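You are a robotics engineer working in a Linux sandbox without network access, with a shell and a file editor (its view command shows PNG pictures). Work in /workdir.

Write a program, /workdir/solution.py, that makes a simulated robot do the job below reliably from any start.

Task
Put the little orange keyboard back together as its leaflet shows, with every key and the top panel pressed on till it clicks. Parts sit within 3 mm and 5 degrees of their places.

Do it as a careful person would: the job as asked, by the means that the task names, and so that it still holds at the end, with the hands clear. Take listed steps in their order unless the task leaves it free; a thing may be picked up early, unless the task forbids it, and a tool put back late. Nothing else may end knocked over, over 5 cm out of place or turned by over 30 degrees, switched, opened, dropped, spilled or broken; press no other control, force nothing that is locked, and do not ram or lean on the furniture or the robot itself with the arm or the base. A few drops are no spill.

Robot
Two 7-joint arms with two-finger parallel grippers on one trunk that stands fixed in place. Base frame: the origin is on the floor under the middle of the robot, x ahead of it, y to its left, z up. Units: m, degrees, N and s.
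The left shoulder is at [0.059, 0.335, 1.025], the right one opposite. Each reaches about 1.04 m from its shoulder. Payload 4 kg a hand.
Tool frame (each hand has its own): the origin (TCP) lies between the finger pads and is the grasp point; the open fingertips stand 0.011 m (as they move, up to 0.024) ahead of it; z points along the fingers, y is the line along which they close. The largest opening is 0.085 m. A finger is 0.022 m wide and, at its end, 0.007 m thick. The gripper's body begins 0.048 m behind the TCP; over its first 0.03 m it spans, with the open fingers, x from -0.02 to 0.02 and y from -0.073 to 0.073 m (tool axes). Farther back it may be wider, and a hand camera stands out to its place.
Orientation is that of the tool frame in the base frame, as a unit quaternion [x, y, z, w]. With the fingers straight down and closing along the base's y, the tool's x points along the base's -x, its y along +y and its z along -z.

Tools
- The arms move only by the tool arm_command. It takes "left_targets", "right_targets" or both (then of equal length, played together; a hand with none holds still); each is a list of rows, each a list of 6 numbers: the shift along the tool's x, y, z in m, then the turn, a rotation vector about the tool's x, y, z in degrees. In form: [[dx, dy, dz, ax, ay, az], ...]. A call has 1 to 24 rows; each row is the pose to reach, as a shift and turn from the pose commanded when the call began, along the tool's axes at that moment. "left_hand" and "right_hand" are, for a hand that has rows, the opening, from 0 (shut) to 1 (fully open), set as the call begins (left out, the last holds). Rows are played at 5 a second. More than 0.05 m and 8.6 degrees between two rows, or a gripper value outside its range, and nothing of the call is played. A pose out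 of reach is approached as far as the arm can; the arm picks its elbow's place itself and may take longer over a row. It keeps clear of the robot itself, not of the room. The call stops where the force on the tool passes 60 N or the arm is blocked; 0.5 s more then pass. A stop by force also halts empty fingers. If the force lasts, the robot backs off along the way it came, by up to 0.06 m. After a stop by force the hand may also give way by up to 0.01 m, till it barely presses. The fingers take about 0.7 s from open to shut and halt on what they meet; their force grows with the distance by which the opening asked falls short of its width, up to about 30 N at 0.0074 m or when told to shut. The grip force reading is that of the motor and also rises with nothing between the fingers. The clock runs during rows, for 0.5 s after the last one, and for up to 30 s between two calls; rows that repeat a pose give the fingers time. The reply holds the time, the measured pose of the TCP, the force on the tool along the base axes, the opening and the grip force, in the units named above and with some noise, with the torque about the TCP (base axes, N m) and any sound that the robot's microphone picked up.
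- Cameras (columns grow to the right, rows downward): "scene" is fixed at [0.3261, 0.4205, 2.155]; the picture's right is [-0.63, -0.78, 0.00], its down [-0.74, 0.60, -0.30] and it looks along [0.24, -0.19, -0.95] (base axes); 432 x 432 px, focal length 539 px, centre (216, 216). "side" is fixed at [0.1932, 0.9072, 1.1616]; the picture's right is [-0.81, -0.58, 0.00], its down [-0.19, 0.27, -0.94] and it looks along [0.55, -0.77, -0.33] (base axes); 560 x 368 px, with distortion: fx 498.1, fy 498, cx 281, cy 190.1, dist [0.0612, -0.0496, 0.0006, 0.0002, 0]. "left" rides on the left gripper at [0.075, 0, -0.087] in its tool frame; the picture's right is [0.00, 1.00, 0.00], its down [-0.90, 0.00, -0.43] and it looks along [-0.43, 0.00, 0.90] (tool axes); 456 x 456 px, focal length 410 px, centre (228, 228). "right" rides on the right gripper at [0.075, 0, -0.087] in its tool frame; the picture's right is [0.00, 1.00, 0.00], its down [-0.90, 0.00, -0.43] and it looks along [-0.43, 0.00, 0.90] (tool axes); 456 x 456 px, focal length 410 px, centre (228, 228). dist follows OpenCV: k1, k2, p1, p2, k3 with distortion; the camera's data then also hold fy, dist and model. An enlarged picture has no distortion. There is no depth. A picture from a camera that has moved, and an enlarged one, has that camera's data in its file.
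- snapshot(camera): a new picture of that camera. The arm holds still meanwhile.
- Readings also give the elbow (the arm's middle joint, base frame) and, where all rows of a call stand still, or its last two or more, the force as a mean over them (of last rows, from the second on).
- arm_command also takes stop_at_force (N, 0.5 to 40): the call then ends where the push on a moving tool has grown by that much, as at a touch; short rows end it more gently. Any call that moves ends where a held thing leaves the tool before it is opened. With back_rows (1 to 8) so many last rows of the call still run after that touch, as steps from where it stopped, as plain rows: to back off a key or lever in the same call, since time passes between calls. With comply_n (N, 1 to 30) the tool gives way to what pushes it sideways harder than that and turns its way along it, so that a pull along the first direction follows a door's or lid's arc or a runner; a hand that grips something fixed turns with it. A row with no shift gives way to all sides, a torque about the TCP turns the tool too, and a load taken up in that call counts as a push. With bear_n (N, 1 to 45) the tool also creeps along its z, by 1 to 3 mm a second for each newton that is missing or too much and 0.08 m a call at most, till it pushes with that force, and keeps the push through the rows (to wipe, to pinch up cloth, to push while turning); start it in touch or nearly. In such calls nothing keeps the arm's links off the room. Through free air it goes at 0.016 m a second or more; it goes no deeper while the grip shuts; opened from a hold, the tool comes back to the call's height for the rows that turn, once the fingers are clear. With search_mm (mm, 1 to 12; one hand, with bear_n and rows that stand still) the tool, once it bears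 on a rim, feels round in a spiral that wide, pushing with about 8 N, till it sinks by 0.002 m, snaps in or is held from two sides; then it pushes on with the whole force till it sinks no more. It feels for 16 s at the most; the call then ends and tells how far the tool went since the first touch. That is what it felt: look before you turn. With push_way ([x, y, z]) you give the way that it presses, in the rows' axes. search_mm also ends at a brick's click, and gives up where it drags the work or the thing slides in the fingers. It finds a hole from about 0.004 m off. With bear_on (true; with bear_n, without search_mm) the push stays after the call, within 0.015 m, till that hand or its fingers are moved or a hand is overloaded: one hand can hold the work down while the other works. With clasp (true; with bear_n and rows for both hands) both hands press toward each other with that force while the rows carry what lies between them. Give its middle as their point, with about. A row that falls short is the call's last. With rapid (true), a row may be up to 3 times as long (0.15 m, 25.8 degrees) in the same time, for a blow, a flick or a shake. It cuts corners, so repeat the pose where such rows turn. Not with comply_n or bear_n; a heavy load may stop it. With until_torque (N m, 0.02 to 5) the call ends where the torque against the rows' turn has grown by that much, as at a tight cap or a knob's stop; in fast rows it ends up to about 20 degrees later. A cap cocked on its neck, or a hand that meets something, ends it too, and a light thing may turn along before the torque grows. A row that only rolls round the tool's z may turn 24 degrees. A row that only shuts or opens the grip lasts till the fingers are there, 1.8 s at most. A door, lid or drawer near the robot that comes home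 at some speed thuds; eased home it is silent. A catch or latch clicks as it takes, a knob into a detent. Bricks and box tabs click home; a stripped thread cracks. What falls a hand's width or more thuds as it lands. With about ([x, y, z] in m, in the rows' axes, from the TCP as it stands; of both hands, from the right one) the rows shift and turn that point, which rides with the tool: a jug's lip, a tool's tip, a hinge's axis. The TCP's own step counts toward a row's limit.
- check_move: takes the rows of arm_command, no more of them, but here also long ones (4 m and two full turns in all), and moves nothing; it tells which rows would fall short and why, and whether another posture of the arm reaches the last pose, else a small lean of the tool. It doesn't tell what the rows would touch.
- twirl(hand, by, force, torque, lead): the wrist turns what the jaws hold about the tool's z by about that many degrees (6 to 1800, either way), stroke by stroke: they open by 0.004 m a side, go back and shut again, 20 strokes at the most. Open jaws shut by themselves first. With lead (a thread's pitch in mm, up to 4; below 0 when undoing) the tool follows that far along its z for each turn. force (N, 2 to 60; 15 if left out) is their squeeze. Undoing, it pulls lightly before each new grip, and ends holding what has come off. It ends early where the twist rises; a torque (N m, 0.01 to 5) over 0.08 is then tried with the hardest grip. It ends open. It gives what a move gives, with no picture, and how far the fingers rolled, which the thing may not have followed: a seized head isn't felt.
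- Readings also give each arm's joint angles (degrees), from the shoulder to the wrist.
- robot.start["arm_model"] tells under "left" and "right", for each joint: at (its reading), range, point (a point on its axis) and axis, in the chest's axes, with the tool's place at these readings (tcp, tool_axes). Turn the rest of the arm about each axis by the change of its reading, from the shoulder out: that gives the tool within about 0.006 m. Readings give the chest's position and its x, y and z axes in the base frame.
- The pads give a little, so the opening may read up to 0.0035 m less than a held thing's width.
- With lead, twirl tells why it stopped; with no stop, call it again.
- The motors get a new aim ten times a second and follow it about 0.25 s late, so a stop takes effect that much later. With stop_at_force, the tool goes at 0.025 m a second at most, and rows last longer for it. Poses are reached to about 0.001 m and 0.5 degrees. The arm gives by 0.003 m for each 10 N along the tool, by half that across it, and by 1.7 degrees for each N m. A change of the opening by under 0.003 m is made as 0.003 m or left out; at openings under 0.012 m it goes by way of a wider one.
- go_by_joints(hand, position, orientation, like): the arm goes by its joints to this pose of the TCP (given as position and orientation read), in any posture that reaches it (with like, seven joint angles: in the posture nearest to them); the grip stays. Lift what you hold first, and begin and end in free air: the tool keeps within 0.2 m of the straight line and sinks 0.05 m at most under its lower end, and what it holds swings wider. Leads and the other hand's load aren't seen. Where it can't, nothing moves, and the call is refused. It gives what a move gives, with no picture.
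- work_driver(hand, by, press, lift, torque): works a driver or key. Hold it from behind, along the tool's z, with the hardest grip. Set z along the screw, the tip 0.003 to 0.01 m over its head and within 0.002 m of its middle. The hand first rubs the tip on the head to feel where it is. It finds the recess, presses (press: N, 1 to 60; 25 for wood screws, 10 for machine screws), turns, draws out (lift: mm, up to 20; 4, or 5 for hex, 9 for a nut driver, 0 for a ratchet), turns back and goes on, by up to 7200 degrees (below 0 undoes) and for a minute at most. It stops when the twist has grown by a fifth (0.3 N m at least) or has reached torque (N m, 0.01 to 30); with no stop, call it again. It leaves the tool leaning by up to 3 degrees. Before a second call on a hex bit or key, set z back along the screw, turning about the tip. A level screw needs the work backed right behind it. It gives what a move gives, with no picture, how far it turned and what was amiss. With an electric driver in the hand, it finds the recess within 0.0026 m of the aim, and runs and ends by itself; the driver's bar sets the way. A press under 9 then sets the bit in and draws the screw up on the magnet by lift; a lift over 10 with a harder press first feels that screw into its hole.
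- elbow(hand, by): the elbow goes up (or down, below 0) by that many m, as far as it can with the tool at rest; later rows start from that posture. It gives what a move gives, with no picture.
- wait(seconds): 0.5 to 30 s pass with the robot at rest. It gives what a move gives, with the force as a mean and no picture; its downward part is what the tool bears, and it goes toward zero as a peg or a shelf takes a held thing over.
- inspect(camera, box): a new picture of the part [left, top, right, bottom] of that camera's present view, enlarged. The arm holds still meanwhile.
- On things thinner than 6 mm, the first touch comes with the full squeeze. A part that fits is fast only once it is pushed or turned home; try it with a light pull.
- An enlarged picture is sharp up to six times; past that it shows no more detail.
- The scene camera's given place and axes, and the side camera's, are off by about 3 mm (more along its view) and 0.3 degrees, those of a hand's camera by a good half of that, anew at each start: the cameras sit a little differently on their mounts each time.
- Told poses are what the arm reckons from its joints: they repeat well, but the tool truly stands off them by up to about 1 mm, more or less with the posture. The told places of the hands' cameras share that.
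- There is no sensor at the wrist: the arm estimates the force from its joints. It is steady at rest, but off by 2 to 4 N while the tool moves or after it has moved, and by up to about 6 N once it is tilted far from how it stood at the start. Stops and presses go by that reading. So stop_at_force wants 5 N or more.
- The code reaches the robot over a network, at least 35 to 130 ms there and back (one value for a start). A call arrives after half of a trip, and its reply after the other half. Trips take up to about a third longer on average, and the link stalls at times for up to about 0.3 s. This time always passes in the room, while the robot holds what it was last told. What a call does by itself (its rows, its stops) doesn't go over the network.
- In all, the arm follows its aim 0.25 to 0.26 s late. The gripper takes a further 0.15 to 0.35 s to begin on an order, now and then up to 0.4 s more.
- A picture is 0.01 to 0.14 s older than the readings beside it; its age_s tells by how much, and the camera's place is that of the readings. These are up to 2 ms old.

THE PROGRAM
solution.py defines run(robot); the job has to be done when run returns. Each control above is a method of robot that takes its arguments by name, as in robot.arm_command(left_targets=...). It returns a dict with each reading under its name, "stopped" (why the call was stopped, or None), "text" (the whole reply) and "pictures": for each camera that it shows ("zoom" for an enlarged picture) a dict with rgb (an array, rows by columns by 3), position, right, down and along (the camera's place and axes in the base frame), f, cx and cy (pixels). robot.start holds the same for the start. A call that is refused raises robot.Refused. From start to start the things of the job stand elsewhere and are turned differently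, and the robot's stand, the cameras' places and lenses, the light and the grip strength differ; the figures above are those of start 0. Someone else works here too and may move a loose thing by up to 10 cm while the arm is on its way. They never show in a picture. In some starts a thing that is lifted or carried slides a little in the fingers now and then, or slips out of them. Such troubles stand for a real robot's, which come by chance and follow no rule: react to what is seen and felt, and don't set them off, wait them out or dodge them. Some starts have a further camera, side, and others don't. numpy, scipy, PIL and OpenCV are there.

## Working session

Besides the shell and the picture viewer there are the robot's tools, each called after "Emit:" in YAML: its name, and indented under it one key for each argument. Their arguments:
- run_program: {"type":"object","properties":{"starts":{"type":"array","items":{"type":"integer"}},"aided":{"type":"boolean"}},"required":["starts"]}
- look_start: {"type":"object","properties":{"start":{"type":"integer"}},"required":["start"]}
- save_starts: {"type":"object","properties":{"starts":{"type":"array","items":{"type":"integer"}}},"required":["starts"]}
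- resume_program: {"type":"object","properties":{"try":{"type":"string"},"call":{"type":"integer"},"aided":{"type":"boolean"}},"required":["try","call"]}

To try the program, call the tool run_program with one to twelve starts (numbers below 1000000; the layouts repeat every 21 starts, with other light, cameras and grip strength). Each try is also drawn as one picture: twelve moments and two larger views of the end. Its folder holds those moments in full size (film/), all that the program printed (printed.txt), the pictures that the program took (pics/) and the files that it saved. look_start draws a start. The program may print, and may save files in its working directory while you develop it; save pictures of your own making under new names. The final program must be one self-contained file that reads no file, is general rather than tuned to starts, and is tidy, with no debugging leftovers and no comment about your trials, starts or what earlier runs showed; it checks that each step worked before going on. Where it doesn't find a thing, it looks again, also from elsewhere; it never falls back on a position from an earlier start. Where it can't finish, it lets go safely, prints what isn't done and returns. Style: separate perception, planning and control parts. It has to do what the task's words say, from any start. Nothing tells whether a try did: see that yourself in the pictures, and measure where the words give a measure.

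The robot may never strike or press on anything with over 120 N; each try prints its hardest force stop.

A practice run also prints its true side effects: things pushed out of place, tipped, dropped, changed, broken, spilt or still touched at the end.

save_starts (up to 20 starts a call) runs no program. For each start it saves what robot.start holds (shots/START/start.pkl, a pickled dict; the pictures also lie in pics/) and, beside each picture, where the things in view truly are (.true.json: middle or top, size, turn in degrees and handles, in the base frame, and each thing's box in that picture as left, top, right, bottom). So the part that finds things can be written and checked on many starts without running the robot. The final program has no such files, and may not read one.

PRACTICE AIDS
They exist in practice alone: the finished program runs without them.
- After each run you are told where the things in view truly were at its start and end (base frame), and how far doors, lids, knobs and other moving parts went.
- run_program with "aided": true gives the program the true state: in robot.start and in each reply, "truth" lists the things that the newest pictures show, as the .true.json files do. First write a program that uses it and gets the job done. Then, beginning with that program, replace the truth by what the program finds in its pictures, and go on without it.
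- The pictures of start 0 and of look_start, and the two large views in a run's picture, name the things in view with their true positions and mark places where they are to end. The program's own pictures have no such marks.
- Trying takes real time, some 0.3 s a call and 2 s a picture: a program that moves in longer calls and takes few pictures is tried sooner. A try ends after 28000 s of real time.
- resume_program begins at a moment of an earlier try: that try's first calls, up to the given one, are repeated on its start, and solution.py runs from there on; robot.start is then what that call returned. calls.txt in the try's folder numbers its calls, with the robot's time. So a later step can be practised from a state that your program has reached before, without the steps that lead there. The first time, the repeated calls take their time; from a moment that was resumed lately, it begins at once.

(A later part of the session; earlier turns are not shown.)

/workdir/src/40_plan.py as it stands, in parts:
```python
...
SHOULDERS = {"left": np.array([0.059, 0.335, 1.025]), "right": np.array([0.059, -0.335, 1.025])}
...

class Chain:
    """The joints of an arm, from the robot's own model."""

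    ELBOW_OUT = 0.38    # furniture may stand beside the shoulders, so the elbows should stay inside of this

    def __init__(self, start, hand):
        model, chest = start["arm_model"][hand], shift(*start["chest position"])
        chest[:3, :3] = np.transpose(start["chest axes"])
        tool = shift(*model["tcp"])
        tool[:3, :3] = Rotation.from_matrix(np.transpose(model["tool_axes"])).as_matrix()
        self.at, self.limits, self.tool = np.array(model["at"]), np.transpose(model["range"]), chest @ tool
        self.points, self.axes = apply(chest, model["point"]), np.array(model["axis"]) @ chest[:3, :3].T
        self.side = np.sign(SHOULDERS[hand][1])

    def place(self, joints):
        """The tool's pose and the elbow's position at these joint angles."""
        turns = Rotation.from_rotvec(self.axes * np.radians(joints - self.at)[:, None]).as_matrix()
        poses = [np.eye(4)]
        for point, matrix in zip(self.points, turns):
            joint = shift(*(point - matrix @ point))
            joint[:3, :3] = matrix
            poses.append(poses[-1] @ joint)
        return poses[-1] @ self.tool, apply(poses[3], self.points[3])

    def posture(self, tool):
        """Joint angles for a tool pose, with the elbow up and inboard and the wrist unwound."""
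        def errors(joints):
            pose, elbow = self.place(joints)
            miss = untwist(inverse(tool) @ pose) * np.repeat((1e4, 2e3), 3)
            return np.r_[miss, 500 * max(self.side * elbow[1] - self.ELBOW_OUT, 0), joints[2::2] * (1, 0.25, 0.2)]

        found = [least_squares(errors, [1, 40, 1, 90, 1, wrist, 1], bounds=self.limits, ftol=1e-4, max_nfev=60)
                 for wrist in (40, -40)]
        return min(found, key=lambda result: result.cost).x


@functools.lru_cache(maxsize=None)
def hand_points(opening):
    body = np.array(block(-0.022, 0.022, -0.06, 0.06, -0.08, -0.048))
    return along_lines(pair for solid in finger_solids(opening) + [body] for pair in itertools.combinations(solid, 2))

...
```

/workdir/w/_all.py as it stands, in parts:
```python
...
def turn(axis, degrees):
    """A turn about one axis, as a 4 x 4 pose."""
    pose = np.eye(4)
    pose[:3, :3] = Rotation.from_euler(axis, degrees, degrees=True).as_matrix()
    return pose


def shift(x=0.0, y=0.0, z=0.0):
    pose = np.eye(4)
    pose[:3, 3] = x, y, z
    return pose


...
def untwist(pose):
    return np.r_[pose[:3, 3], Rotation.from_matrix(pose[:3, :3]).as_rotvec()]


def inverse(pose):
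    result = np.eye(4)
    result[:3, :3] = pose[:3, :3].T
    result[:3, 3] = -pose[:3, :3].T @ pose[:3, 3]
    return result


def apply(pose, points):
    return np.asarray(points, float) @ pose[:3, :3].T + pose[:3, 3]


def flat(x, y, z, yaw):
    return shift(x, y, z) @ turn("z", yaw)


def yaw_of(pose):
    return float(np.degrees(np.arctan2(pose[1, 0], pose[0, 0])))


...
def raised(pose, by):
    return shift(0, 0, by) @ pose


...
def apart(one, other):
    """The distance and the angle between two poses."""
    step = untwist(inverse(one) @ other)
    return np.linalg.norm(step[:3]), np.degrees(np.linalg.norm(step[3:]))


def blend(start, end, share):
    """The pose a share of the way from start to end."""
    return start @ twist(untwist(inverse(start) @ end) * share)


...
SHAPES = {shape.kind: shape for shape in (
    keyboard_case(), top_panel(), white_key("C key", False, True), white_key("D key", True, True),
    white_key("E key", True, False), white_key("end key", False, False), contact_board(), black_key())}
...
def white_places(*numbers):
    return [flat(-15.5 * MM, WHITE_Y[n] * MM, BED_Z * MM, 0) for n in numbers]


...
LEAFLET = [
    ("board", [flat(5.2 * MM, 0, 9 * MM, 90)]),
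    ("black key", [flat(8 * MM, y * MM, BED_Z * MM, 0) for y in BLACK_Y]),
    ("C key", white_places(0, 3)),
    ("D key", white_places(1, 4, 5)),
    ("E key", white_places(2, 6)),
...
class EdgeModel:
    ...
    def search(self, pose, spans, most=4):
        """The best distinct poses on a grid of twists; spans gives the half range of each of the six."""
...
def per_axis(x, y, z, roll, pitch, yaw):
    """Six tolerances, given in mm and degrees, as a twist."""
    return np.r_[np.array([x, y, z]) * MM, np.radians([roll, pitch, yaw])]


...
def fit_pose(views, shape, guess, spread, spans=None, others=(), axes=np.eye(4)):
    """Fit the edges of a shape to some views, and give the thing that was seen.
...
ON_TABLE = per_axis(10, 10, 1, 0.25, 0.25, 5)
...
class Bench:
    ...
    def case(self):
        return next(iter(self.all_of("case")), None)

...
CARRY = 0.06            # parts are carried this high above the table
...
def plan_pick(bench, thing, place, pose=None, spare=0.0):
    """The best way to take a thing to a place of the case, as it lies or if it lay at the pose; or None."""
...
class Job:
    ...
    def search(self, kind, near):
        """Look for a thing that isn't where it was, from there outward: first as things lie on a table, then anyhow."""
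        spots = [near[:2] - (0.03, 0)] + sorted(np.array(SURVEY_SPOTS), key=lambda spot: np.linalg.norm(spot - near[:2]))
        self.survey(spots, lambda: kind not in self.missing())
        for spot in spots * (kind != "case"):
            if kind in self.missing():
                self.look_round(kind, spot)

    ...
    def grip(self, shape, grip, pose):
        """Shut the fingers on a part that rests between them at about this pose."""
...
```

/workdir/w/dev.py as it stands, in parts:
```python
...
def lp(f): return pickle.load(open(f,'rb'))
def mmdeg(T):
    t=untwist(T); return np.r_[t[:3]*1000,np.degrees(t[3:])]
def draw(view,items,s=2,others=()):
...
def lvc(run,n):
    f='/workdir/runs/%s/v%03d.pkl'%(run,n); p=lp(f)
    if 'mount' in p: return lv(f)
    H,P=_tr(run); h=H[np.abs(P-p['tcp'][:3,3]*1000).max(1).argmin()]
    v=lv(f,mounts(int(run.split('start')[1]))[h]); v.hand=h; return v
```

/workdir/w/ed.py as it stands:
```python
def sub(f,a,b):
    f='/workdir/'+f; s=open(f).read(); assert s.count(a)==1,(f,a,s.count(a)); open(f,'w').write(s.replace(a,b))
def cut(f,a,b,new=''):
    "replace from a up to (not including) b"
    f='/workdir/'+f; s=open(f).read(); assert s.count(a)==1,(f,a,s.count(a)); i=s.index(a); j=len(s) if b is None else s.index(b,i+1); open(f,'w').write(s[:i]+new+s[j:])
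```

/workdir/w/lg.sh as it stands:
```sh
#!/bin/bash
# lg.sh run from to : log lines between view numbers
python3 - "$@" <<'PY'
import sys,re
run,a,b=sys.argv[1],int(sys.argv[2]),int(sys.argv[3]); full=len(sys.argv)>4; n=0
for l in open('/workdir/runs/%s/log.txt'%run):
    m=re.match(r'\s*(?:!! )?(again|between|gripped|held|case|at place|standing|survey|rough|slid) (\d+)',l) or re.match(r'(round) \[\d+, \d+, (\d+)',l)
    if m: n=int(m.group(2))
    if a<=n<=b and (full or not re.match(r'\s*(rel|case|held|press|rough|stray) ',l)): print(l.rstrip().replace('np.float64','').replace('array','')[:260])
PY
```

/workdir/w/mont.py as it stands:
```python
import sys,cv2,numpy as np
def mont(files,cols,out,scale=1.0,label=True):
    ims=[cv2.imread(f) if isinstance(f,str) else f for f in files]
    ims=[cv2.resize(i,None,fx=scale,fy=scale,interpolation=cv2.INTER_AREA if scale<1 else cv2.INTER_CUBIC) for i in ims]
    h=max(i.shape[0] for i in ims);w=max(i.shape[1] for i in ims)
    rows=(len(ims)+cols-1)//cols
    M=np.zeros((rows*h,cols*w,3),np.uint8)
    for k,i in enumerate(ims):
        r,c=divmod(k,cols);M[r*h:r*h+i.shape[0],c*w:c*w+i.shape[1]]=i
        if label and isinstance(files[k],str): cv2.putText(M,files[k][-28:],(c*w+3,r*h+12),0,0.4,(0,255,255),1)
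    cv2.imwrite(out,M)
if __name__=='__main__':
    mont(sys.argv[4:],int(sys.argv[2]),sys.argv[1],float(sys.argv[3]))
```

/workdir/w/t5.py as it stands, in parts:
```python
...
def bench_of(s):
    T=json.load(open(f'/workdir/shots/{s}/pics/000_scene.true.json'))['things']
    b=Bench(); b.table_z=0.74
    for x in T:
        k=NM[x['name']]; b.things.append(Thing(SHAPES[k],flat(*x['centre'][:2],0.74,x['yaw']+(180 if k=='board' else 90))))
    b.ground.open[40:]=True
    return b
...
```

View /workdir/w/a.png

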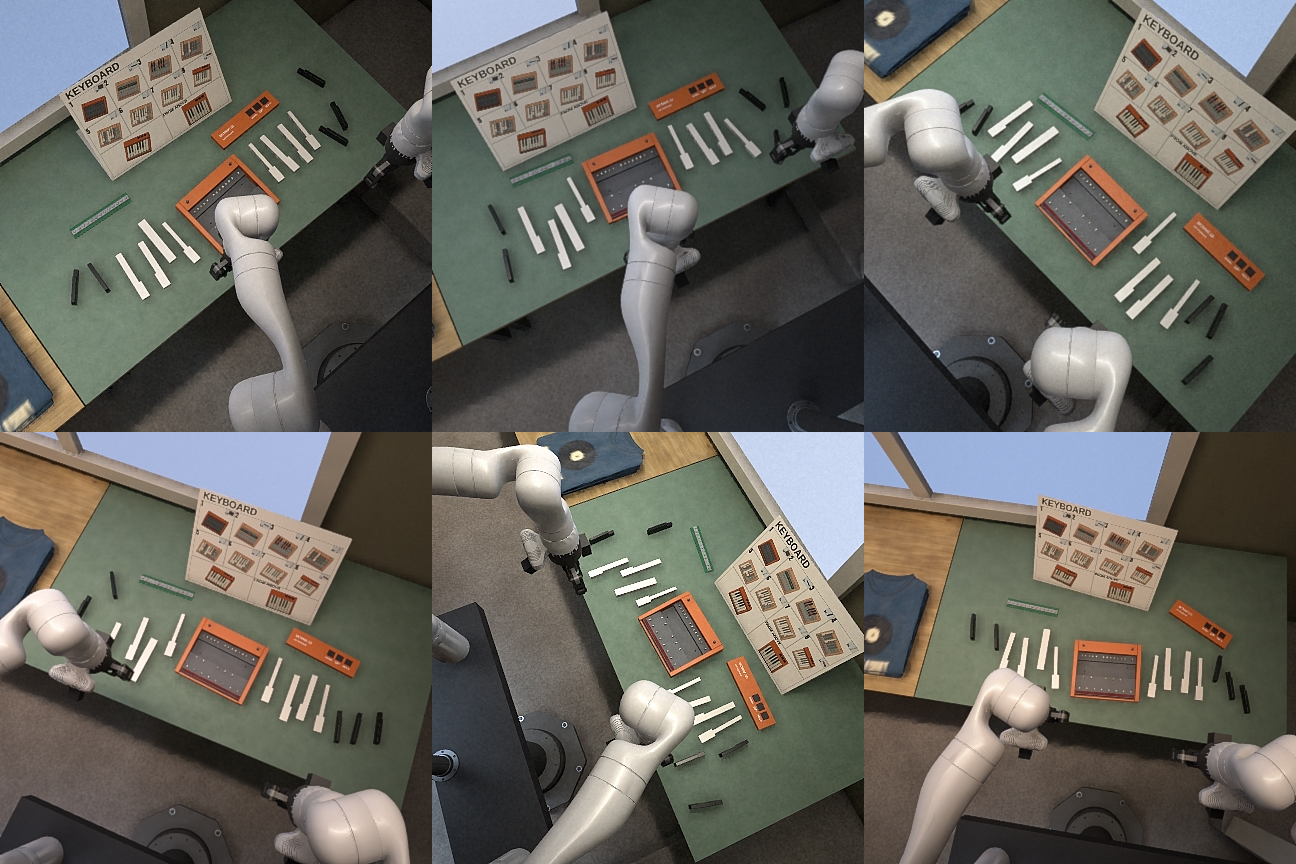

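```bash
cd /workdir && grep -n " r \[" runs/029_start19/trace.txt | awk -F'E \\[' '{split($2,a," "); if (a[2]+0<-43) print $0}' | cut -c1-170; echo; grep -n " r \[" runs/030_start16/trace.txt | sed -n '/^[0-9]*: *4[6-9][0-9]\./p' | cut -c1-170
```

```text
135: 326.6 r [ 648 -366  860] yaw 18 w 22.0 J [-38  42 -35 112 -22  -2  57] E [ 28 -51 134] F [-1  0  3] travel take
136: 328.1 r [ 648 -366  809] yaw 18 w 22.0 J [-39  50 -37 112 -18  -9  59] E [ 30 -54 130] F [-1 -1  3] take persist
137: 329.8 r [ 648 -367  780] yaw 18 w 22.0 J [-40  55 -38 113 -15 -14  59] E [ 32 -55 127] F [ 0 -1  2] take persist
138: 331.0 r [ 648 -367  780] yaw 18 w 11.2 J [-40  55 -38 113 -15 -14  59] E [ 32 -55 127] F [-1  0  4] set_opening grip take
139: 332.6 r [ 648 -367  840] yaw 18 w 11.2 J [-39  45 -37 112 -18  -6  57] E [ 29 -52 132] F [ 0 -1  2] move_held carry _dropping_carry
368: 818.5 r [ 599 -200  940] yaw -44 w 16.0 J [ -15   65  -58   44 -160 -101  112] E [ 43 -44 120] F [-1 -1 -1] move_held carry _dropping_carry
369: 819.8 r [ 600 -200  895] yaw -45 w 16.0 J [ -16   69  -61   47 -156  -97  111] E [ 43 -45 118] F [-1  0  0] move_held set_down turn_key_over
370: 820.7 r [ 599 -199  886] yaw -44 w 16.0 J [ -16   70  -61   48 -155  -96  111] E [ 44 -45 118] F [-1  0  1] move_held set_down turn_key_over
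371: 821.5 r [ 600 -200  880] yaw -45 w 16.0 J [ -17   70  -61   48 -155  -95  111] E [ 44 -45 117] F [-1 -1  2] move_held set_down turn_key_over
372: 823.1 r [ 600 -200  880] yaw -45 w 59.9 J [ -17   70  -61   48 -155  -95  111] E [ 44 -45 117] F [-1 -1  1] set_opening turn_key_over make_handy
373: 826.6 r [ 567 -193  871] yaw -135 w 59.9 J [ -28   38  -44  115 -153  -10   16] E [ 28 -46 136] F [-2 -1  2] turn_key_over make_handy <genexpr>
374: 828.2 r [ 566 -193  950] yaw -135 w 59.9 J [ -38   35  -61  109 -151  -25   12] E [ 24 -48 137] F [ 0 -1  2] turn_key_over make_handy <genexpr>

220: 474.7 r [ 706 -280  844] yaw 0 w 36.0 J [  43   59   54  119 -156   47  121] E [ 33  -9 124] F [1 0 0] travel take turn_key_over
221: 476.3 r [ 706 -280  795] yaw 0 w 36.0 J [  42   67   52  118 -162   52  122] E [ 36  -8 118] F [2 0 0] take turn_key_over make_handy
222: 478.1 r [ 706 -280  764] yaw 0 w 36.0 J [  41   72   51  117 -165   55  122] E [ 37  -7 115] F [ 4 -2  0] take turn_key_over make_handy
223: 479.3 r [ 706 -280  764] yaw 0 w 26.1 J [  42   72   51  117 -166   55  122] E [ 37  -7 115] F [ 4 -1  0] set_opening grip take
224: 481.7 r [ 706 -280  865] yaw 0 w 26.1 J [  43   56   55  120 -153   46  122] E [ 32 -10 125] F [0 0 0] move_held carry _dropping_carry
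225: 487.2 r [ 613 -305  862] yaw -119 w 26.1 J [ -27   37  -32  110 -152  -12   36] E [ 28 -45 136] F [ 2 -1  2] move_held carry _dropping_carry
226: 488.9 r [ 606 -310  860] yaw -144 w 26.1 J [ -40   42  -45  110 -152  -12   20] E [ 27 -52 134] F [ 1 -1  0] move_held carry _dropping_carry
227: 490.2 r [ 604 -311  816] yaw -144 w 26.1 J [ -35   46  -37  112 -149   -5   18] E [ 30 -51 132] F [ 2 -1  1] move_held set_down turn_key_over
228: 491.2 r [ 605 -310  806] yaw -144 w 26.1 J [ -35   47  -37  112 -148   -4   18] E [ 30 -51 131] F [ 0 -1  1] move_held set_down turn_key_over
229: 492.0 r [ 604 -311  801] yaw -144 w 26.1 J [ -34   47  -36  112 -148   -3   17] E [ 31 -51 131] F [ 0 -2  1] move_held set_down turn_key_over
230: 493.4 r [ 604 -311  801] yaw -144 w 60.0 J [ -35   47  -36  112 -148   -4   18] E [ 31 -51 131] F [ 0 -2  2] set_opening turn_key_over make_handy
231: 495.7 r [ 616 -289  805] yaw -127 w 60.0 J [ -42   57  -52  104 -141  -19   30] E [ 31 -57 126] F [-1 -1  0] turn_key_over make_handy <genexpr>
232: 497.1 r [ 613 -272  861] yaw -126 w 60.0 J [ -44   53  -59  102 -144  -28   30] E [ 29 -57 128] F [1 0 2] rise_to travel park
```

```bash
cd /workdir && python3 - <<'E'
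import sys; sys.path.insert(0,'w')
from ed import *
cut('src/40_plan.py','class Chain:','@functools.lru_cache(maxsize=None)\ndef hand_points','''class Chain:
    """The joints of an arm, from the robot's own model."""

    ELBOW_OUT = 0.39    # furniture may stand beside the shoulders, so the elbows should stay about inside of this

    def __init__(self, start, hand):
        model, chest = start["arm_model"][hand], shift(*start["chest position"])
        chest[:3, :3] = np.transpose(start["chest axes"])
        tool = shift(*model["tcp"])
        tool[:3, :3] = Rotation.from_matrix(np.transpose(model["tool_axes"])).as_matrix()
        self.at, self.limits, self.tool = np.array(model["at"]), np.transpose(model["range"]), chest @ tool
        self.points, self.axes = apply(chest, model["point"]), np.array(model["axis"]) @ chest[:3, :3].T
        self.side = np.sign(SHOULDERS[hand][1])

    def place(self, joints):
        """The tool's pose, the elbow's position and the tool's twist per radian of each joint, at these angles."""
        turns = Rotation.from_rotvec(self.axes * np.radians(joints - self.at)[:, None]).as_matrix()
        pose, points, axes = np.eye(4), [], []
        for point, axis, matrix in zip(self.points, self.axes, turns):
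            joint = shift(*(point - matrix @ point))
            joint[:3, :3] = matrix
            pose = pose @ joint
            points.append(apply(pose, point))
            axes.append(pose[:3, :3] @ axis)
        tool = pose @ self.tool
        twists = np.cross(axes, tool[:3, 3] - points) @ tool[:3, :3], axes @ tool[:3, :3]
        return tool, points[3], np.hstack(twists).T

    def postures(self, tool):
        """Joint angles for a tool pose, with the elbow up or further inboard and the wrist bent either way."""
        def errors(joints, swivel):
            miss = untwist(inverse(tool) @ self.place(joints)[0]) * np.repeat((1e4, 2e3), 3)
            return np.r_[miss, (joints[2::2] - (swivel, 0, 0)) * (1, 0.1, 0.1)]

        found = [least_squares(errors, [1, 40, 1, 90, 1, wrist, 1], bounds=self.limits, ftol=1e-3, max_nfev=60, args=[swivel])
                 for swivel in (0, 18, 40) for wrist in (40, -40)]
        return [result.x for result in found if np.abs(result.fun[:6]).max() < 50]

    def follow(self, joints, tools):
        """The joint angles and the elbow's positions on straight ways through tool poses, with the least joint motion."""
        for start, goal in zip([self.place(joints)[0], *tools], tools):
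            distance, angle = apart(start, goal)
            for share in np.linspace(0, 1, int(max(distance / 0.008, angle / 2)) + 2)[1:]:
                pose, elbow, twists = self.place(joints)
                step = np.linalg.solve(twists @ twists.T + 1e-5 * np.eye(6), untwist(inverse(pose) @ blend(start, goal, share)))
                joints = joints + np.degrees(twists.T @ step)
                yield joints, elbow

    def strain(self, joints, tools):
        """How far the elbow swings out and how near the joints come to their stops on that way; up to 1 is easy."""
        angles, elbows = map(np.array, zip(*self.follow(joints, tools)))
        free = np.minimum(angles - self.limits[0], self.limits[1] - angles).min(0)
        return max(((self.side * elbows[:, 1]).max() - self.ELBOW_OUT) / 0.05, *(2 - free[4:] / (30, 8, 30)), 0)


''')
E
cat > w/t23.py <<'E'
from dev import *
from t5 import bench_of
st=lp('../shots/0/start.pkl'); C={h:Chain(st,h) for h in ('left','right')}
print(C['left'].limits)
# prediction against traces
D=[]
for f in sorted(glob.glob('../runs/029*/trace.txt')+glob.glob('../runs/030*/trace.txt')):
    L=[l for l in open(f)]
    for a,b in zip(L,L[1:]):
        if a.split()[1]!=b.split()[1]: continue
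        qa,qb=[np.array(re.search(r'J \[(.*?)\]',l).group(1).split(),float) for l in (a,b)]
        c=C['left' if a.split()[1]=='l' else 'right']; d,an=apart(c.place(qa)[0],c.place(qb)[0])
        name=b.split(']')[-1].split()
        if d>0.025 and an<30 and name[0] in ('take','move_held'): D.append((c,qa,qb,name))
D=D[::2]; t0=time.time()
E=np.array([list(c.follow(qa,[c.place(qb)[0]]))[-1][0]-qb for c,qa,qb,_ in D]); print(len(D),time.time()-t0)
print(np.percentile(np.abs(E),[50,90,99,100],axis=0))
E
cd w && OMP_NUM_THREADS=1 python3 t23.py
```

```text
[[-175. -126. -175.    2. -175. -117. -175.]
 [ 175.  126.  175.  145.  175.  117.  175.]]
476 1.2341151237487793
[[ 0.14  0.02  0.29  0.02  0.34  0.07  0.3 ]
 [ 0.6   0.17  1.05  0.04  1.37  0.42  1.26]
 [ 1.49  0.56  2.41  0.13  5.76  0.99  5.6 ]
 [ 3.79  0.79  5.78  0.52 17.57  3.59 16.74]]
```

```bash
cd /workdir && cat > w/t24.py <<'E'
from dev import *
from t5 import bench_of
st=lp('../shots/0/start.pkl'); C={h:Chain(st,h) for h in ('left','right')}
import random; random.seed(1)
for s in range(0,20,2):
    b=bench_of(s)
    for t in list(b.things):
        if t.kind in('case',): continue
        pl=random.choice(LEAFLET[1][1]) if t.kind=='black key' else white_places(random.randrange(8))[0] if 'key' in t.kind else LEAFLET[0 if t.kind=='board' else -1][1][0]
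        p=plan_pick(b,t,pl)
        if not p: continue
        c=C[p.hand]; T=p.tool(t.pose); G=b.case.pose@p.goal@p.grip.tool; above=raised(T,0.11)
        path=[above,T,raised(T,CARRY),raised(G,0.04),G]; t0=time.time()
        P=c.postures(above); t1=time.time(); S=[c.strain(q,path) for q in P]
        if min(S[:2])>0.6: print(s,t.kind,p.hand[0],t.pose[:2,3],round(yaw_of(t.pose)),np.array(S),'%.2f %.2f'%(t1-t0,time.time()-t1),P[int(np.argmin(S))].round())
E
cd w && OMP_NUM_THREADS=1 python3 t24.py
```

```text
0 black key l [0.73 0.48] -2 [4.21 4.21 1.38 1.38 0.81 0.81] 0.30 0.10 [  5.  43.  40. 100. -91.  37.  95.]
0 black key l [0.75 0.55] -38 [3.36 3.25 2.49 2.4  1.44 1.37] 0.23 0.13 [-17.  59.  41.  63. 102. -77. -74.]
0 black key r [ 0.83 -0.36] 16 [1.14 2.19 0.25 0.   0.   2.15] 0.19 0.12 [   1.   47.   19.   81.  113.  -32. -104.]
2 black key l [0.73 0.48] 6 [2.26 2.22 1.04 1.04 0.45 0.45] 0.26 0.11 [ 10.  41.  40. 103. -94.  29.  89.]
2 black key l [0.7  0.56] -12 [3.4  3.4  1.87 1.87 0.77 0.77] 0.32 0.12 [ -9.  45.  40.  94. -85.  53. 106.]
4 board l [0.85 0.33] 95 [1.5  1.44 1.   0.94 0.42 0.37] 0.21 0.09 [-10.  75.  41.  27.  95. -84. -88.]
4 black key l [0.71 0.48] -4 [1.75 1.29 1.36 0.   0.71 0.  ] 0.21 0.11 [ -9.  37.  18. 103.  94. -26. -80.]
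4 black key l [0.6  0.48] -2 [0.65 0.65 0.   0.   0.   0.  ] 0.19 0.10 [-13.  28.  18. 124.  74. -27. -53.]
4 end key r [ 0.69 -0.06] -3 [0.83 0.83 0.   0.   0.   0.  ] 0.33 0.06 [ 49.  39.  20. 100.  49.  16. -84.]
4 end key r [ 0.72 -0.17] -5 [0.97 0.97 0.   0.   0.   0.  ] 0.21 0.09 [ 38.  37.  22. 105.  52.   7. -80.]
6 board l [0.83 0.37] 94 [2.52 2.48 0.   1.17 0.44 1.9 ] 0.19 0.15 [ 19.  73.  18.  26.  28.  77. -89.]
6 black key l [0.61 0.54] 36 [1.28 1.28 0.35 0.36 0.   0.  ] 0.18 0.10 [ 12.  32.  35. 119.  32.  -5. -57.]
6 black key r [ 0.67 -0.39] 30 [2.08 1.85 1.69 0.42 1.08 0.  ] 0.23 0.13 [  4.  41.  40. 104.  95. -56. -63.]
6 end key r [ 0.7  -0.07] 2 [0.96 0.96 0.   0.   0.   0.  ] 0.26 0.06 [ 47.  38.  21. 103.  49.   9. -78.]
8 board l [0.89 0.38] 103 [1.75 1.69 1.24 1.18 0.63 0.59] 0.19 0.09 [-12.  74.  41.  28.  96. -76. -95.]
8 black key l [0.79 0.35] -10 [1.48 1.48 0.36 0.36 0.   0.  ] 0.26 0.09 [ 17.  46.  40.  93. -87.  35.  84.]
8 black key l [0.78 0.48] -17 [2.5  2.3  1.05 0.91 0.   1.25] 0.20 0.11 [ -1.  50.  39.  85. -83.  52.  95.]
8 end key r [ 0.74 -0.12] -5 [3.15 3.15 0.   0.   0.   0.  ] 0.25 0.09 [ 41.  40.  20.  97.  39.  13. -70.]
10 board l [0.87 0.3 ] 111 [1.08 1.02 0.54 0.48 0.33 0.  ] 0.20 0.09 [ -7.  74.  41.  29.  95. -81. -90.]
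10 black key l [0.75 0.54] -34 [3.26 3.15 2.33 2.24 1.21 1.14] 0.27 0.13 [-15.  57.  41.  68. 101. -73. -75.]
12 black key l [0.71 0.56] 0 [4.86 3.69 1.2  1.12 0.4  0.  ] 0.20 0.11 [ -3.  44.  40.  97.  91. -42. -83.]
12 black key r [ 0.7  -0.39] 8 [1.66 1.99 1.37 1.37 0.86 0.86] 0.21 0.13 [ 15.  39.  40. 109. -97.  35. 103.]
14 board l [0.84 0.34] 77 [2.33 1.9  0.   1.15 0.61 1.89] 0.20 0.14 [ 22.  71.  19.  32.  28.  70. -87.]
14 black key l [0.65 0.56] 1 [2.02 1.69 1.65 0.89 1.01 0.  ] 0.21 0.13 [ -5.  38.  40. 110.  85. -41. -71.]
14 black key r [ 0.75 -0.41] 20 [2.39 2.03 0.97 0.14 0.28 0.  ] 0.22 0.12 [  6.  46.  40.  93.  93. -49. -80.]
16 board l [0.93 0.35] 81 [3.17 4.36 3.09 4.4  2.82 4.5 ] 0.18 0.13 [ 20.  75.  40.  27.  -2.  55. -58.]
16 black key l [0.83 0.48] -1 [1.62 1.62 0.96 0.96 0.   0.  ] 0.23 0.11 [  5.  52.  39.  80. -79.  37.  72.]
16 black key l [0.63 0.52] 5 [0.84 0.84 0.   0.   0.   0.  ] 0.22 0.12 [-14.  31.  18. 116.  77. -23. -63.]
18 black key l [0.58 0.49] -22 [2.95 2.88 1.83 1.79 1.06 0.57] 0.31 0.10 [-10.  36.  40. 115.  96. -57. -52.]
18 black key l [0.75 0.5 ] 5 [2.87 2.87 0.9  0.9  0.5  0.5 ] 0.25 0.10 [  6.  44.  40.  97. -89.  32.  85.]
18 end key l [0.76 0.36] -5 [0.94 0.91 1.18 1.18 0.79 0.79] 0.21 0.08 [ 19.  41.  40. 105. -96.  30.  93.]
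18 end key r [ 0.7  -0.17] -4 [1.03 1.03 0.   0.   0.   0.  ] 0.27 0.08 [ 39.  35.  21. 108.  70.   7. -97.]
```

```bash
cd /workdir && grep -h "^take board" runs/02[5-9]*/log.txt runs/030*/log.txt | cut -c1-140; w/lg.sh 030_start16 7 17; sed -n '/take persist/,+3p' runs/030_start16/trace.txt | head -30 | cut -c1-150
```

```text
take board [859.14 324.02 740.07] -86.719 left cost 1.750 skew -35 [-20.    0.    3.2] room 18.647
take board [866.35 314.03 739.31] 60.527 left cost 0.250 skew -5 [-20.    0.    3.2] room 12.178
take board [844.03 338.41 739.79] 76.885 left cost 0.750 skew -15 [-20.    0.    3.2] room 11.018
take board [856.96 366.42 739.99] 81.873 left cost 1.000 skew -20 [-20.    0.    3.2] room 10.915
take board [853.56 328.98 739.62] -84.697 left cost 1.250 skew 25 [-20.    0.    3.2] room 13.588
take board [863.15 248.08 739.88] -82.100 left cost 1.000 skew 20 [-20.    0.    3.2] room 10.787
take board [882.83 323.03 739.44] -82.561 left cost 2.167 skew 30 [0.  0.  3.2] room 6.072
take board [871.49 296.63 739.01] -68.929 left cost 0.500 skew 10 [-20.    0.    3.2] room 12.000
take board [884.4  349.18 740.19] -88.604 left cost 2.000 skew -40 [-20.    0.    3.2] room 16.519
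take board [889.17 351.3  739.42] 64.991 left cost 0.500 skew -10 [-20.    0.    3.2] room 16.056
take board [854.39 329.52 739.71] -84.564 left cost 1.250 skew 25 [-20.    0.    3.2] room 13.731
take board [828.17 369.01 741.34] -85.844 left cost 1.250 skew -25 [-20.    0.    3.2] room 12.981
take board [844.71 356.54 739.92] 73.893 left cost 0.500 skew -10 [-20.    0.    3.2] room 15.171
take board [832.44 366.12 740.47] 83.273 left cost 0.750 skew -15 [-20.    0.    3.2] room 5.592
take board [871.26 296.49 739.06] -68.838 left cost 0.500 skew 10 [-20.    0.    3.2] room 12.000
take board [884.84 349.35 740.07] -88.551 left cost 2.000 skew -40 [-20.    0.    3.2] room 16.419
take board [887.28 352.5  739.48] 61.863 left cost 0.500 skew -10 [-20.    0.    3.2] room 14.760
take board [828.34 369.92 741.29] -85.911 left cost 1.250 skew -25 [-20.    0.    3.2] room 13.027
take board [855.43 243.96 740.28] 87.384 left cost 1.500 skew 30 [-20.    0.    3.2] room 8.116
take board [861.92 244.76 738.7 ] 108.486 left cost 0.750 skew 15 [-20.    0.    3.2] room 7.685
take board [835.95 311.97 739.51] -86.874 left cost 1.000 skew 20 [-20.    0.    3.2] room 7.798
take board [827.96 374.18 740.11] 87.814 left cost 1.000 skew -20 [-20.    0.    3.2] room 7.798
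take board [978.77 424.71 740.01] 78.752 left cost 2.500 skew -50 [-20.    0.    3.2] room 9.664
take board [985.84 424.95 741.61] 54.998 left cost 1.500 skew -30 [-20.    0.    3.2] room 8.116
take board [878.88 277.16 740.04] 159.566 left cost 0.000 skew 0 [-20.    0.    3.2] room 7.457
take board [858.93 366.81 739.22] 86.136 left cost 1.250 skew -25 [-20.    0.    3.2] room 7.938
take board [872.46 297.16 740.22] -90.680 left cost 2.417 skew -35 [0.  0.  3.2] room 8.347
take board [877.5  296.03 740.13] 82.150 left cost 2.167 skew -30 [0.  0.  3.2] room 8.000
take board [718.19 118.5  774.77] 107.921 left cost 0.000 skew 0 [-20.    0.    3.2] room 14.878
take board [820.7  317.76 739.52] 86.247 left cost 1.250 skew 25 [-20.    0.    3.2] room 7.938
take board [798.8  267.78 741.23] 109.379 left cost 0.600 skew 0 [-38.    0.    3.2] room 7.457
take board [828.6  369.92 741.21] -85.909 left cost 1.250 skew -25 [-20.    0.    3.2] room 7.938
take board [835.41 369.24 739.26] 74.058 left cost 0.500 skew -10 [-20.    0.    3.2] room 7.594
take board [712.04 169.62 775.28] 117.997 left cost 0.667 skew 0 [0.  0.  3.2] room 6.979
take board [829.11 315.35 739.58] -84.978 left cost 1.750 skew -35 [-20.    0.    3.2] room 8.347
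take board [841.91 313.97 739.63] 66.920 left cost 0.250 skew -5 [-20.    0.    3.2] room 7.519
take board [781.4  206.13 739.19] 169.285 left cost 1.500 skew -30 [-20.    0.    3.2] room 4.990
   again 7 board ('board', ([-1.22,  0.96, -0.25, -0.  , -0.  ,  0.05]), (0.96))
take board [978.77 424.71 740.01] 78.752 left cost 2.500 skew -50 [-20.    0.    3.2] room 9.664
   again 9 board ('board', ([-0.65, -0.14, -0.35, -0.01, -0.08, -0.  ]), (0.97))
   between 10 [-0.01 -0.45  0.19  0.02 -0.22  0.08] [-0.13  0.11  0.22  0.03 -0.08 -0.03] 0.932
   gripped 11 [-0.02  0.02 -7.34  0.    0.   -0.  ] 0.092
round [12, 13, 14] board [978.78 424.04 740.16] [] []
TROUBLE the grip on the board failed
take board [985.84 424.95 741.61] 54.998 left cost 1.500 skew -30 [-20.    0.    3.2] room 8.116
   again 15 board ('board', ([-0.19, -0.23, -1.59,  0.24, -0.31, -0.01]), (0.98))
   between 16 [-0.32 -0.27 -0.27 -0.38 -0.19 -0.15] [-0.31 -0.04  0.41 -0.04 -0.09  0.02] 0.975
   gripped 17 [ 1.41  0.41 -3.29  0.05 -0.1   0.82] 0.909
   !! forced drop 0 board 0.360
  98.8 l [967 399 798] yaw 28 w 50.4 J [  9  80  30  28  -2  36 -41] E [ 47  27 110] F [1 2 2] take persist
 100.8 l [967 400 768] yaw 28 w 50.4 J [  8  83  30  26  -2  36 -42] E [ 47  28 107] F [1 1 3] take persist
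 102.5 l [968 399 776] yaw 28 w 0.0 J [  8  82  30  27  -2  36 -42] E [ 47  27 108] F [0 2 8] set_opening grip take
 104.7 l [968 399 775] yaw 28 w 50.7 J [  8  82  30  27  -2  36 -42] E [ 47  27 108] F [1 3 3] set_opening let_go grip
 120.7 l [966 403 799] yaw 24 w 36.0 J [  8  77  25  33  -1  31 -35] E [ 47  28 111] F [1 2 3] take persist
 121.5 l [965 405 798] yaw 24 w 36.0 J [  7  78  26  32  -1  33 -35] E [ 47  28 111] F [1 2 3] take persist
 123.3 l [966 404 768] yaw 25 w 36.0 J [  7  80  25  32  -1  30 -36] E [ 47  28 109] F [2 1 4] take persist
 124.9 l [966 403 772] yaw 25 w 12.9 J [  7  80  25  32  -1  30 -36] E [ 47  28 110] F [2 1 6] set_opening grip take
 145.5 l [851 287 799] yaw -20 w 23.7 J [-17  63 -28  74  20   5  14] E [ 42  45 122] F [2 3 0] take persist
 147.3 l [851 288 768] yaw -20 w 23.7 J [-17  67 -28  74  21   3  16] E [ 43  45 119] F [2 2 2] take persist
 148.9 l [851 288 768] yaw -20 w 12.9 J [-17  67 -28  74  21   3  16] E [ 43  45 119] F [2 2 2] set_opening grip take
 150.6 l [851 288 828] yaw -20 w 12.9 J [-18  61 -30  74  20   9  15] E [ 41  45 123] F [ 3  2 -2] move_held carry _dropping_carry
 175.2 l [803 476 890] yaw 0 w 84.9 J [-13  47   5  79 -42  20  51] E [ 36  40 131] F [2 2 2] travel take persist
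 176.6 l [804 476 861] yaw 0 w 22.8 J [-14  50   1  80 -43  15  53] E [ 37  41 130] F [3 2 2] travel take
 178.3 l [804 477 810] yaw 0 w 22.8 J [-18  55  -6  80 -43   9  58] E [ 38  44 127] F [3 3 2] take persist
 180.0 l [803 476 780] yaw 0 w 22.8 J [-22  58 -12  81 -42   4  60] E [ 39  47 125] F [2 3 2] take persist
 211.4 l [604 521 891] yaw 5 w 85.2 J [-20  30   9 116  76 -18 -61] E [ 26  41 139] F [2 2 1] travel take persist
 213.3 l [604 521 859] yaw 5 w 21.9 J [-17  35  14 118  65 -24 -50] E [ 29  40 137] F [3 1 2] travel take
 214.9 l [604 520 810] yaw 5 w 21.9 J [-13  42  19 119  52 -31 -39] E [ 33  40 133] F [1 2 2] take persist
 216.7 l [604 520 780] yaw 4 w 21.9 J [-13  47  20 119  48 -35 -35] E [ 36  40 131] F [3 1 2] take persist
 306.8 l [636 459 810] yaw 0 w 22.5 J [-15  42   5 116  41 -22 -26] E [ 33  41 134] F [2 2 3] take persist
 308.6 l [636 459 780] yaw 0 w 22.5 J [-14  46   7 116  38 -27 -23] E [ 35  41 132] F [2 1 2] take persist
 310.1 l [636 460 781] yaw 0 w 10.8 J [-15  46   6 116  39 -26 -24] E [ 35  41 132] F [2 0 2] set_opening grip take
 311.9 l [636 460 840] yaw 0 w 10.8 J [-20  38  -1 116  46 -16 -30] E [ 30  42 136] F [2 2 0] move_held carry _dropping_carry
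 340.4 r [ 694 -290  890] yaw 3 w 84.9 J [  4  34   1 106   2  -1  -2] E [ 30 -32 137] F [3 0 0] travel take persist
 341.9 r [ 693 -290  860] yaw 2 w 21.9 J [  5  38   2 108   1  -6  -3] E [ 32 -31 136] F [ 3 -3  1] travel take
 343.6 r [ 694 -289  810] yaw 3 w 21.9 J [  5  44   1 109   2 -13  -2] E [ 35 -31 133] F [ 3  0 -1] take persist
 345.4 r [ 694 -289  779] yaw 3 w 21.9 J [  4  48   1 109   2 -16  -2] E [ 37 -31 131] F [ 1  0 -1] take persist
 373.0 r [ 565 -263  810] yaw -2 w 21.9 J [ 19  38   7 132 -14 -29  -2] E [ 31 -25 135] F [ 1 -1  1] take persist
 374.8 r [ 565 -263  780] yaw -2 w 21.9 J [ 18  44   5 132 -13 -35  -4] E [ 34 -25 133] F [ 2 -1  1] take persist
```

```bash
cd /workdir && w/lg.sh 030_start3 48 58; w/lg.sh 030_start3 66 76; grep -h "again.*black key" runs/02[7-9]*/log.txt runs/030*/log.txt | sed 's/np.float64//g; s/array//g' | awk '{print $NF}' | sort | uniq -c; grep "again.*black key.*1[67][0-9]\.[0-9 ]*\])" runs/02[5-9]*/log.txt runs/030*/log.txt | cut -c1-200
```

```text
   again 48 black key ('black key', ([-1.15,  1.22, -0.22, -0.01, -0.01, -0.05]), (1.0))
   between 49 [-0.17  0.05 -0.04 -0.03 -0.01  0.01] [-0.3   0.06 -0.04 -0.4   0.05  0.17] 0.943
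   gripped 50 [-0.17  0.18 -0.02 -0.    0.   -0.17] 0.898
   !! forced drop 4 black key 0.600
round [51, 52, 53] black key [666.38 -73.11 799.87] [] [('black key', ([ 650.99, -106.07,  745.09]), ([ -6.86,   0.58, -93.77]))]
TROUBLE forced drop
take black key [ 738.21 -411.33  739.87] -20.775 right cost 0.000 skew 0 [-20.   0.  14.] room 18.204
   again 54 black key ('black key', ([  -1.4 ,    0.69,    0.4 ,    0.02,   -0.07, -179.02]), (0.84))
TROUBLE the black key doesn't lie as it did
   !! righting black key [570.49 -90.49 786.17] [580.   -80.   739.87] 0.000 -0.000
take black key [ 650.99 -106.07  745.09] -6.855 right cost 3.611 skew 0 [-26.     3.25  13.13] room 4.947
   again 55 black key ('black key', ([-0.15, -0.31,  0.89,  4.23,  0.02, -0.45]), (0.95))
   gripped 56 [ 0.23 -0.26 -0.1   0.03  0.09 -0.05] 0.870
   stood [-0.66  0.27  0.17  0.02 -0.04  0.35] [-2.1 -1.2  1.9]
   standing 57 [-1.3  -1.1   2.21 -4.74 -0.15 -0.21] 0.905
   gripped 58 [-0.64  0.    0.03  0.02  0.02  1.08] 0.756
   at place 69 [-0.54  0.34  2.   -0.06  0.55  0.07] 0.975
      ! 408.500 snap stopped in row 1 (right hand): the force on the tool changed by as muc []
   touch True [-0.05  0.06  0.31]
   pressed 0 1 [-0.05  0.06  0.31]
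   at place 70 [-0.44  0.23  0.54  0.11  0.44  0.13] 0.970
   !! moving black key [ 640.   -380.    739.87] 60.000 0.000
take black key [ 737.14 -410.19  740.27] 160.207 right cost 0.070 skew 0 [-10.75   0.    13.95] room 18.121
   again 71 black key ('black key', ([ -0.32,  -0.19,  -0.37,   0.  ,   0.06, 179.24]), (0.85))
TROUBLE the black key doesn't lie as it did
take black key [ 737.51 -410.12  739.9 ] -20.550 right cost 0.000 skew 0 [-20.   0.  14.] room 18.204
   again 72 black key ('black key', ([-0.02,  0.11, -0.17, -0.03,  0.02,  0.31]), (0.93))
   between 73 [ 0.21  0.13  0.01 -0.07  0.2  -0.02] [ 0.02 -0.46  0.22 -0.2  -0.03 -0.59] 0.894
   gripped 74 [-0.09  0.12 -0.17 -0.06  0.01 -0.5 ] 0.920
   !! forced drop 5 black key 0.770
      1 (0.7))
      1 (0.71))
      2 (0.79))
      1 (0.8))
      2 (0.83))
      2 (0.84))
      3 (0.85))
      1 (0.86))
      1 (0.87))
      2 (0.88))
      5 (0.89))
      6 (0.9))
      9 (0.92))
      4 (0.93))
      5 (0.94))
      6 (0.95))
      8 (0.96))
     11 (0.97))
     15 (0.98))
     17 (0.99))
     35 (1.0))
      1 key
runs/030_start3/log.txt:   again 54 black key ('black key', array([  -1.4 ,    0.69,    0.4 ,    0.02,   -0.07, -179.02]), np.float64(0.84))
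runs/030_start3/log.txt:   again 71 black key ('black key', array([ -0.32,  -0.19,  -0.37,   0.  ,   0.06, 179.24]), np.float64(0.85))
```

```bash
cd /workdir/w && cat > t25.py <<'E'
from dev import *
ims=[]
for n in (54,71,72):
    v=lvc('030_start3',n); P=flat(0.7375,-0.4102,0.7399,-20.6)
    for ab in (0,180):
        t=fit_pose([v],SHAPES['black key'],P@turn('z',ab),ON_TABLE,per_axis(8,8,3,0,0,3)); print(n,ab,t.support,t.evidence,mmdeg(inverse(P)@t.pose))
        ims.append(draw(v,[(t.shape,t.pose)],2)[100:900,200:700])
cv2.imwrite('a.png',np.hstack(ims[:2]+ims[4:]))
E
rm -f a.png; OMP_NUM_THREADS=1 python3 t25.py
```

```text
54 0 0.8996638847207814 21.14689921500083 [-0.25  0.12  0.2  -0.02 -0.01 -0.39]
54 180 0.8324825066598284 17.592217680610062 [  -0.35   -0.13    0.43    0.02   -0.09 -179.31]
71 0 0.8493086303433286 17.266153342967527 [-0.02  0.08  0.02 -0.   -0.01  0.05]
71 180 0.6928381103210323 10.203394000984247 [   6.18   -0.11   -0.17   -0.     -0.14 -179.34]
72 0 0.9315610217117252 22.834631249297118 [-0.04  0.18 -0.14 -0.04  0.01  0.37]
72 180 0.815800517922606 16.709545144966068 [  -0.3     0.17    0.23    0.02   -0.09 -179.57]
```

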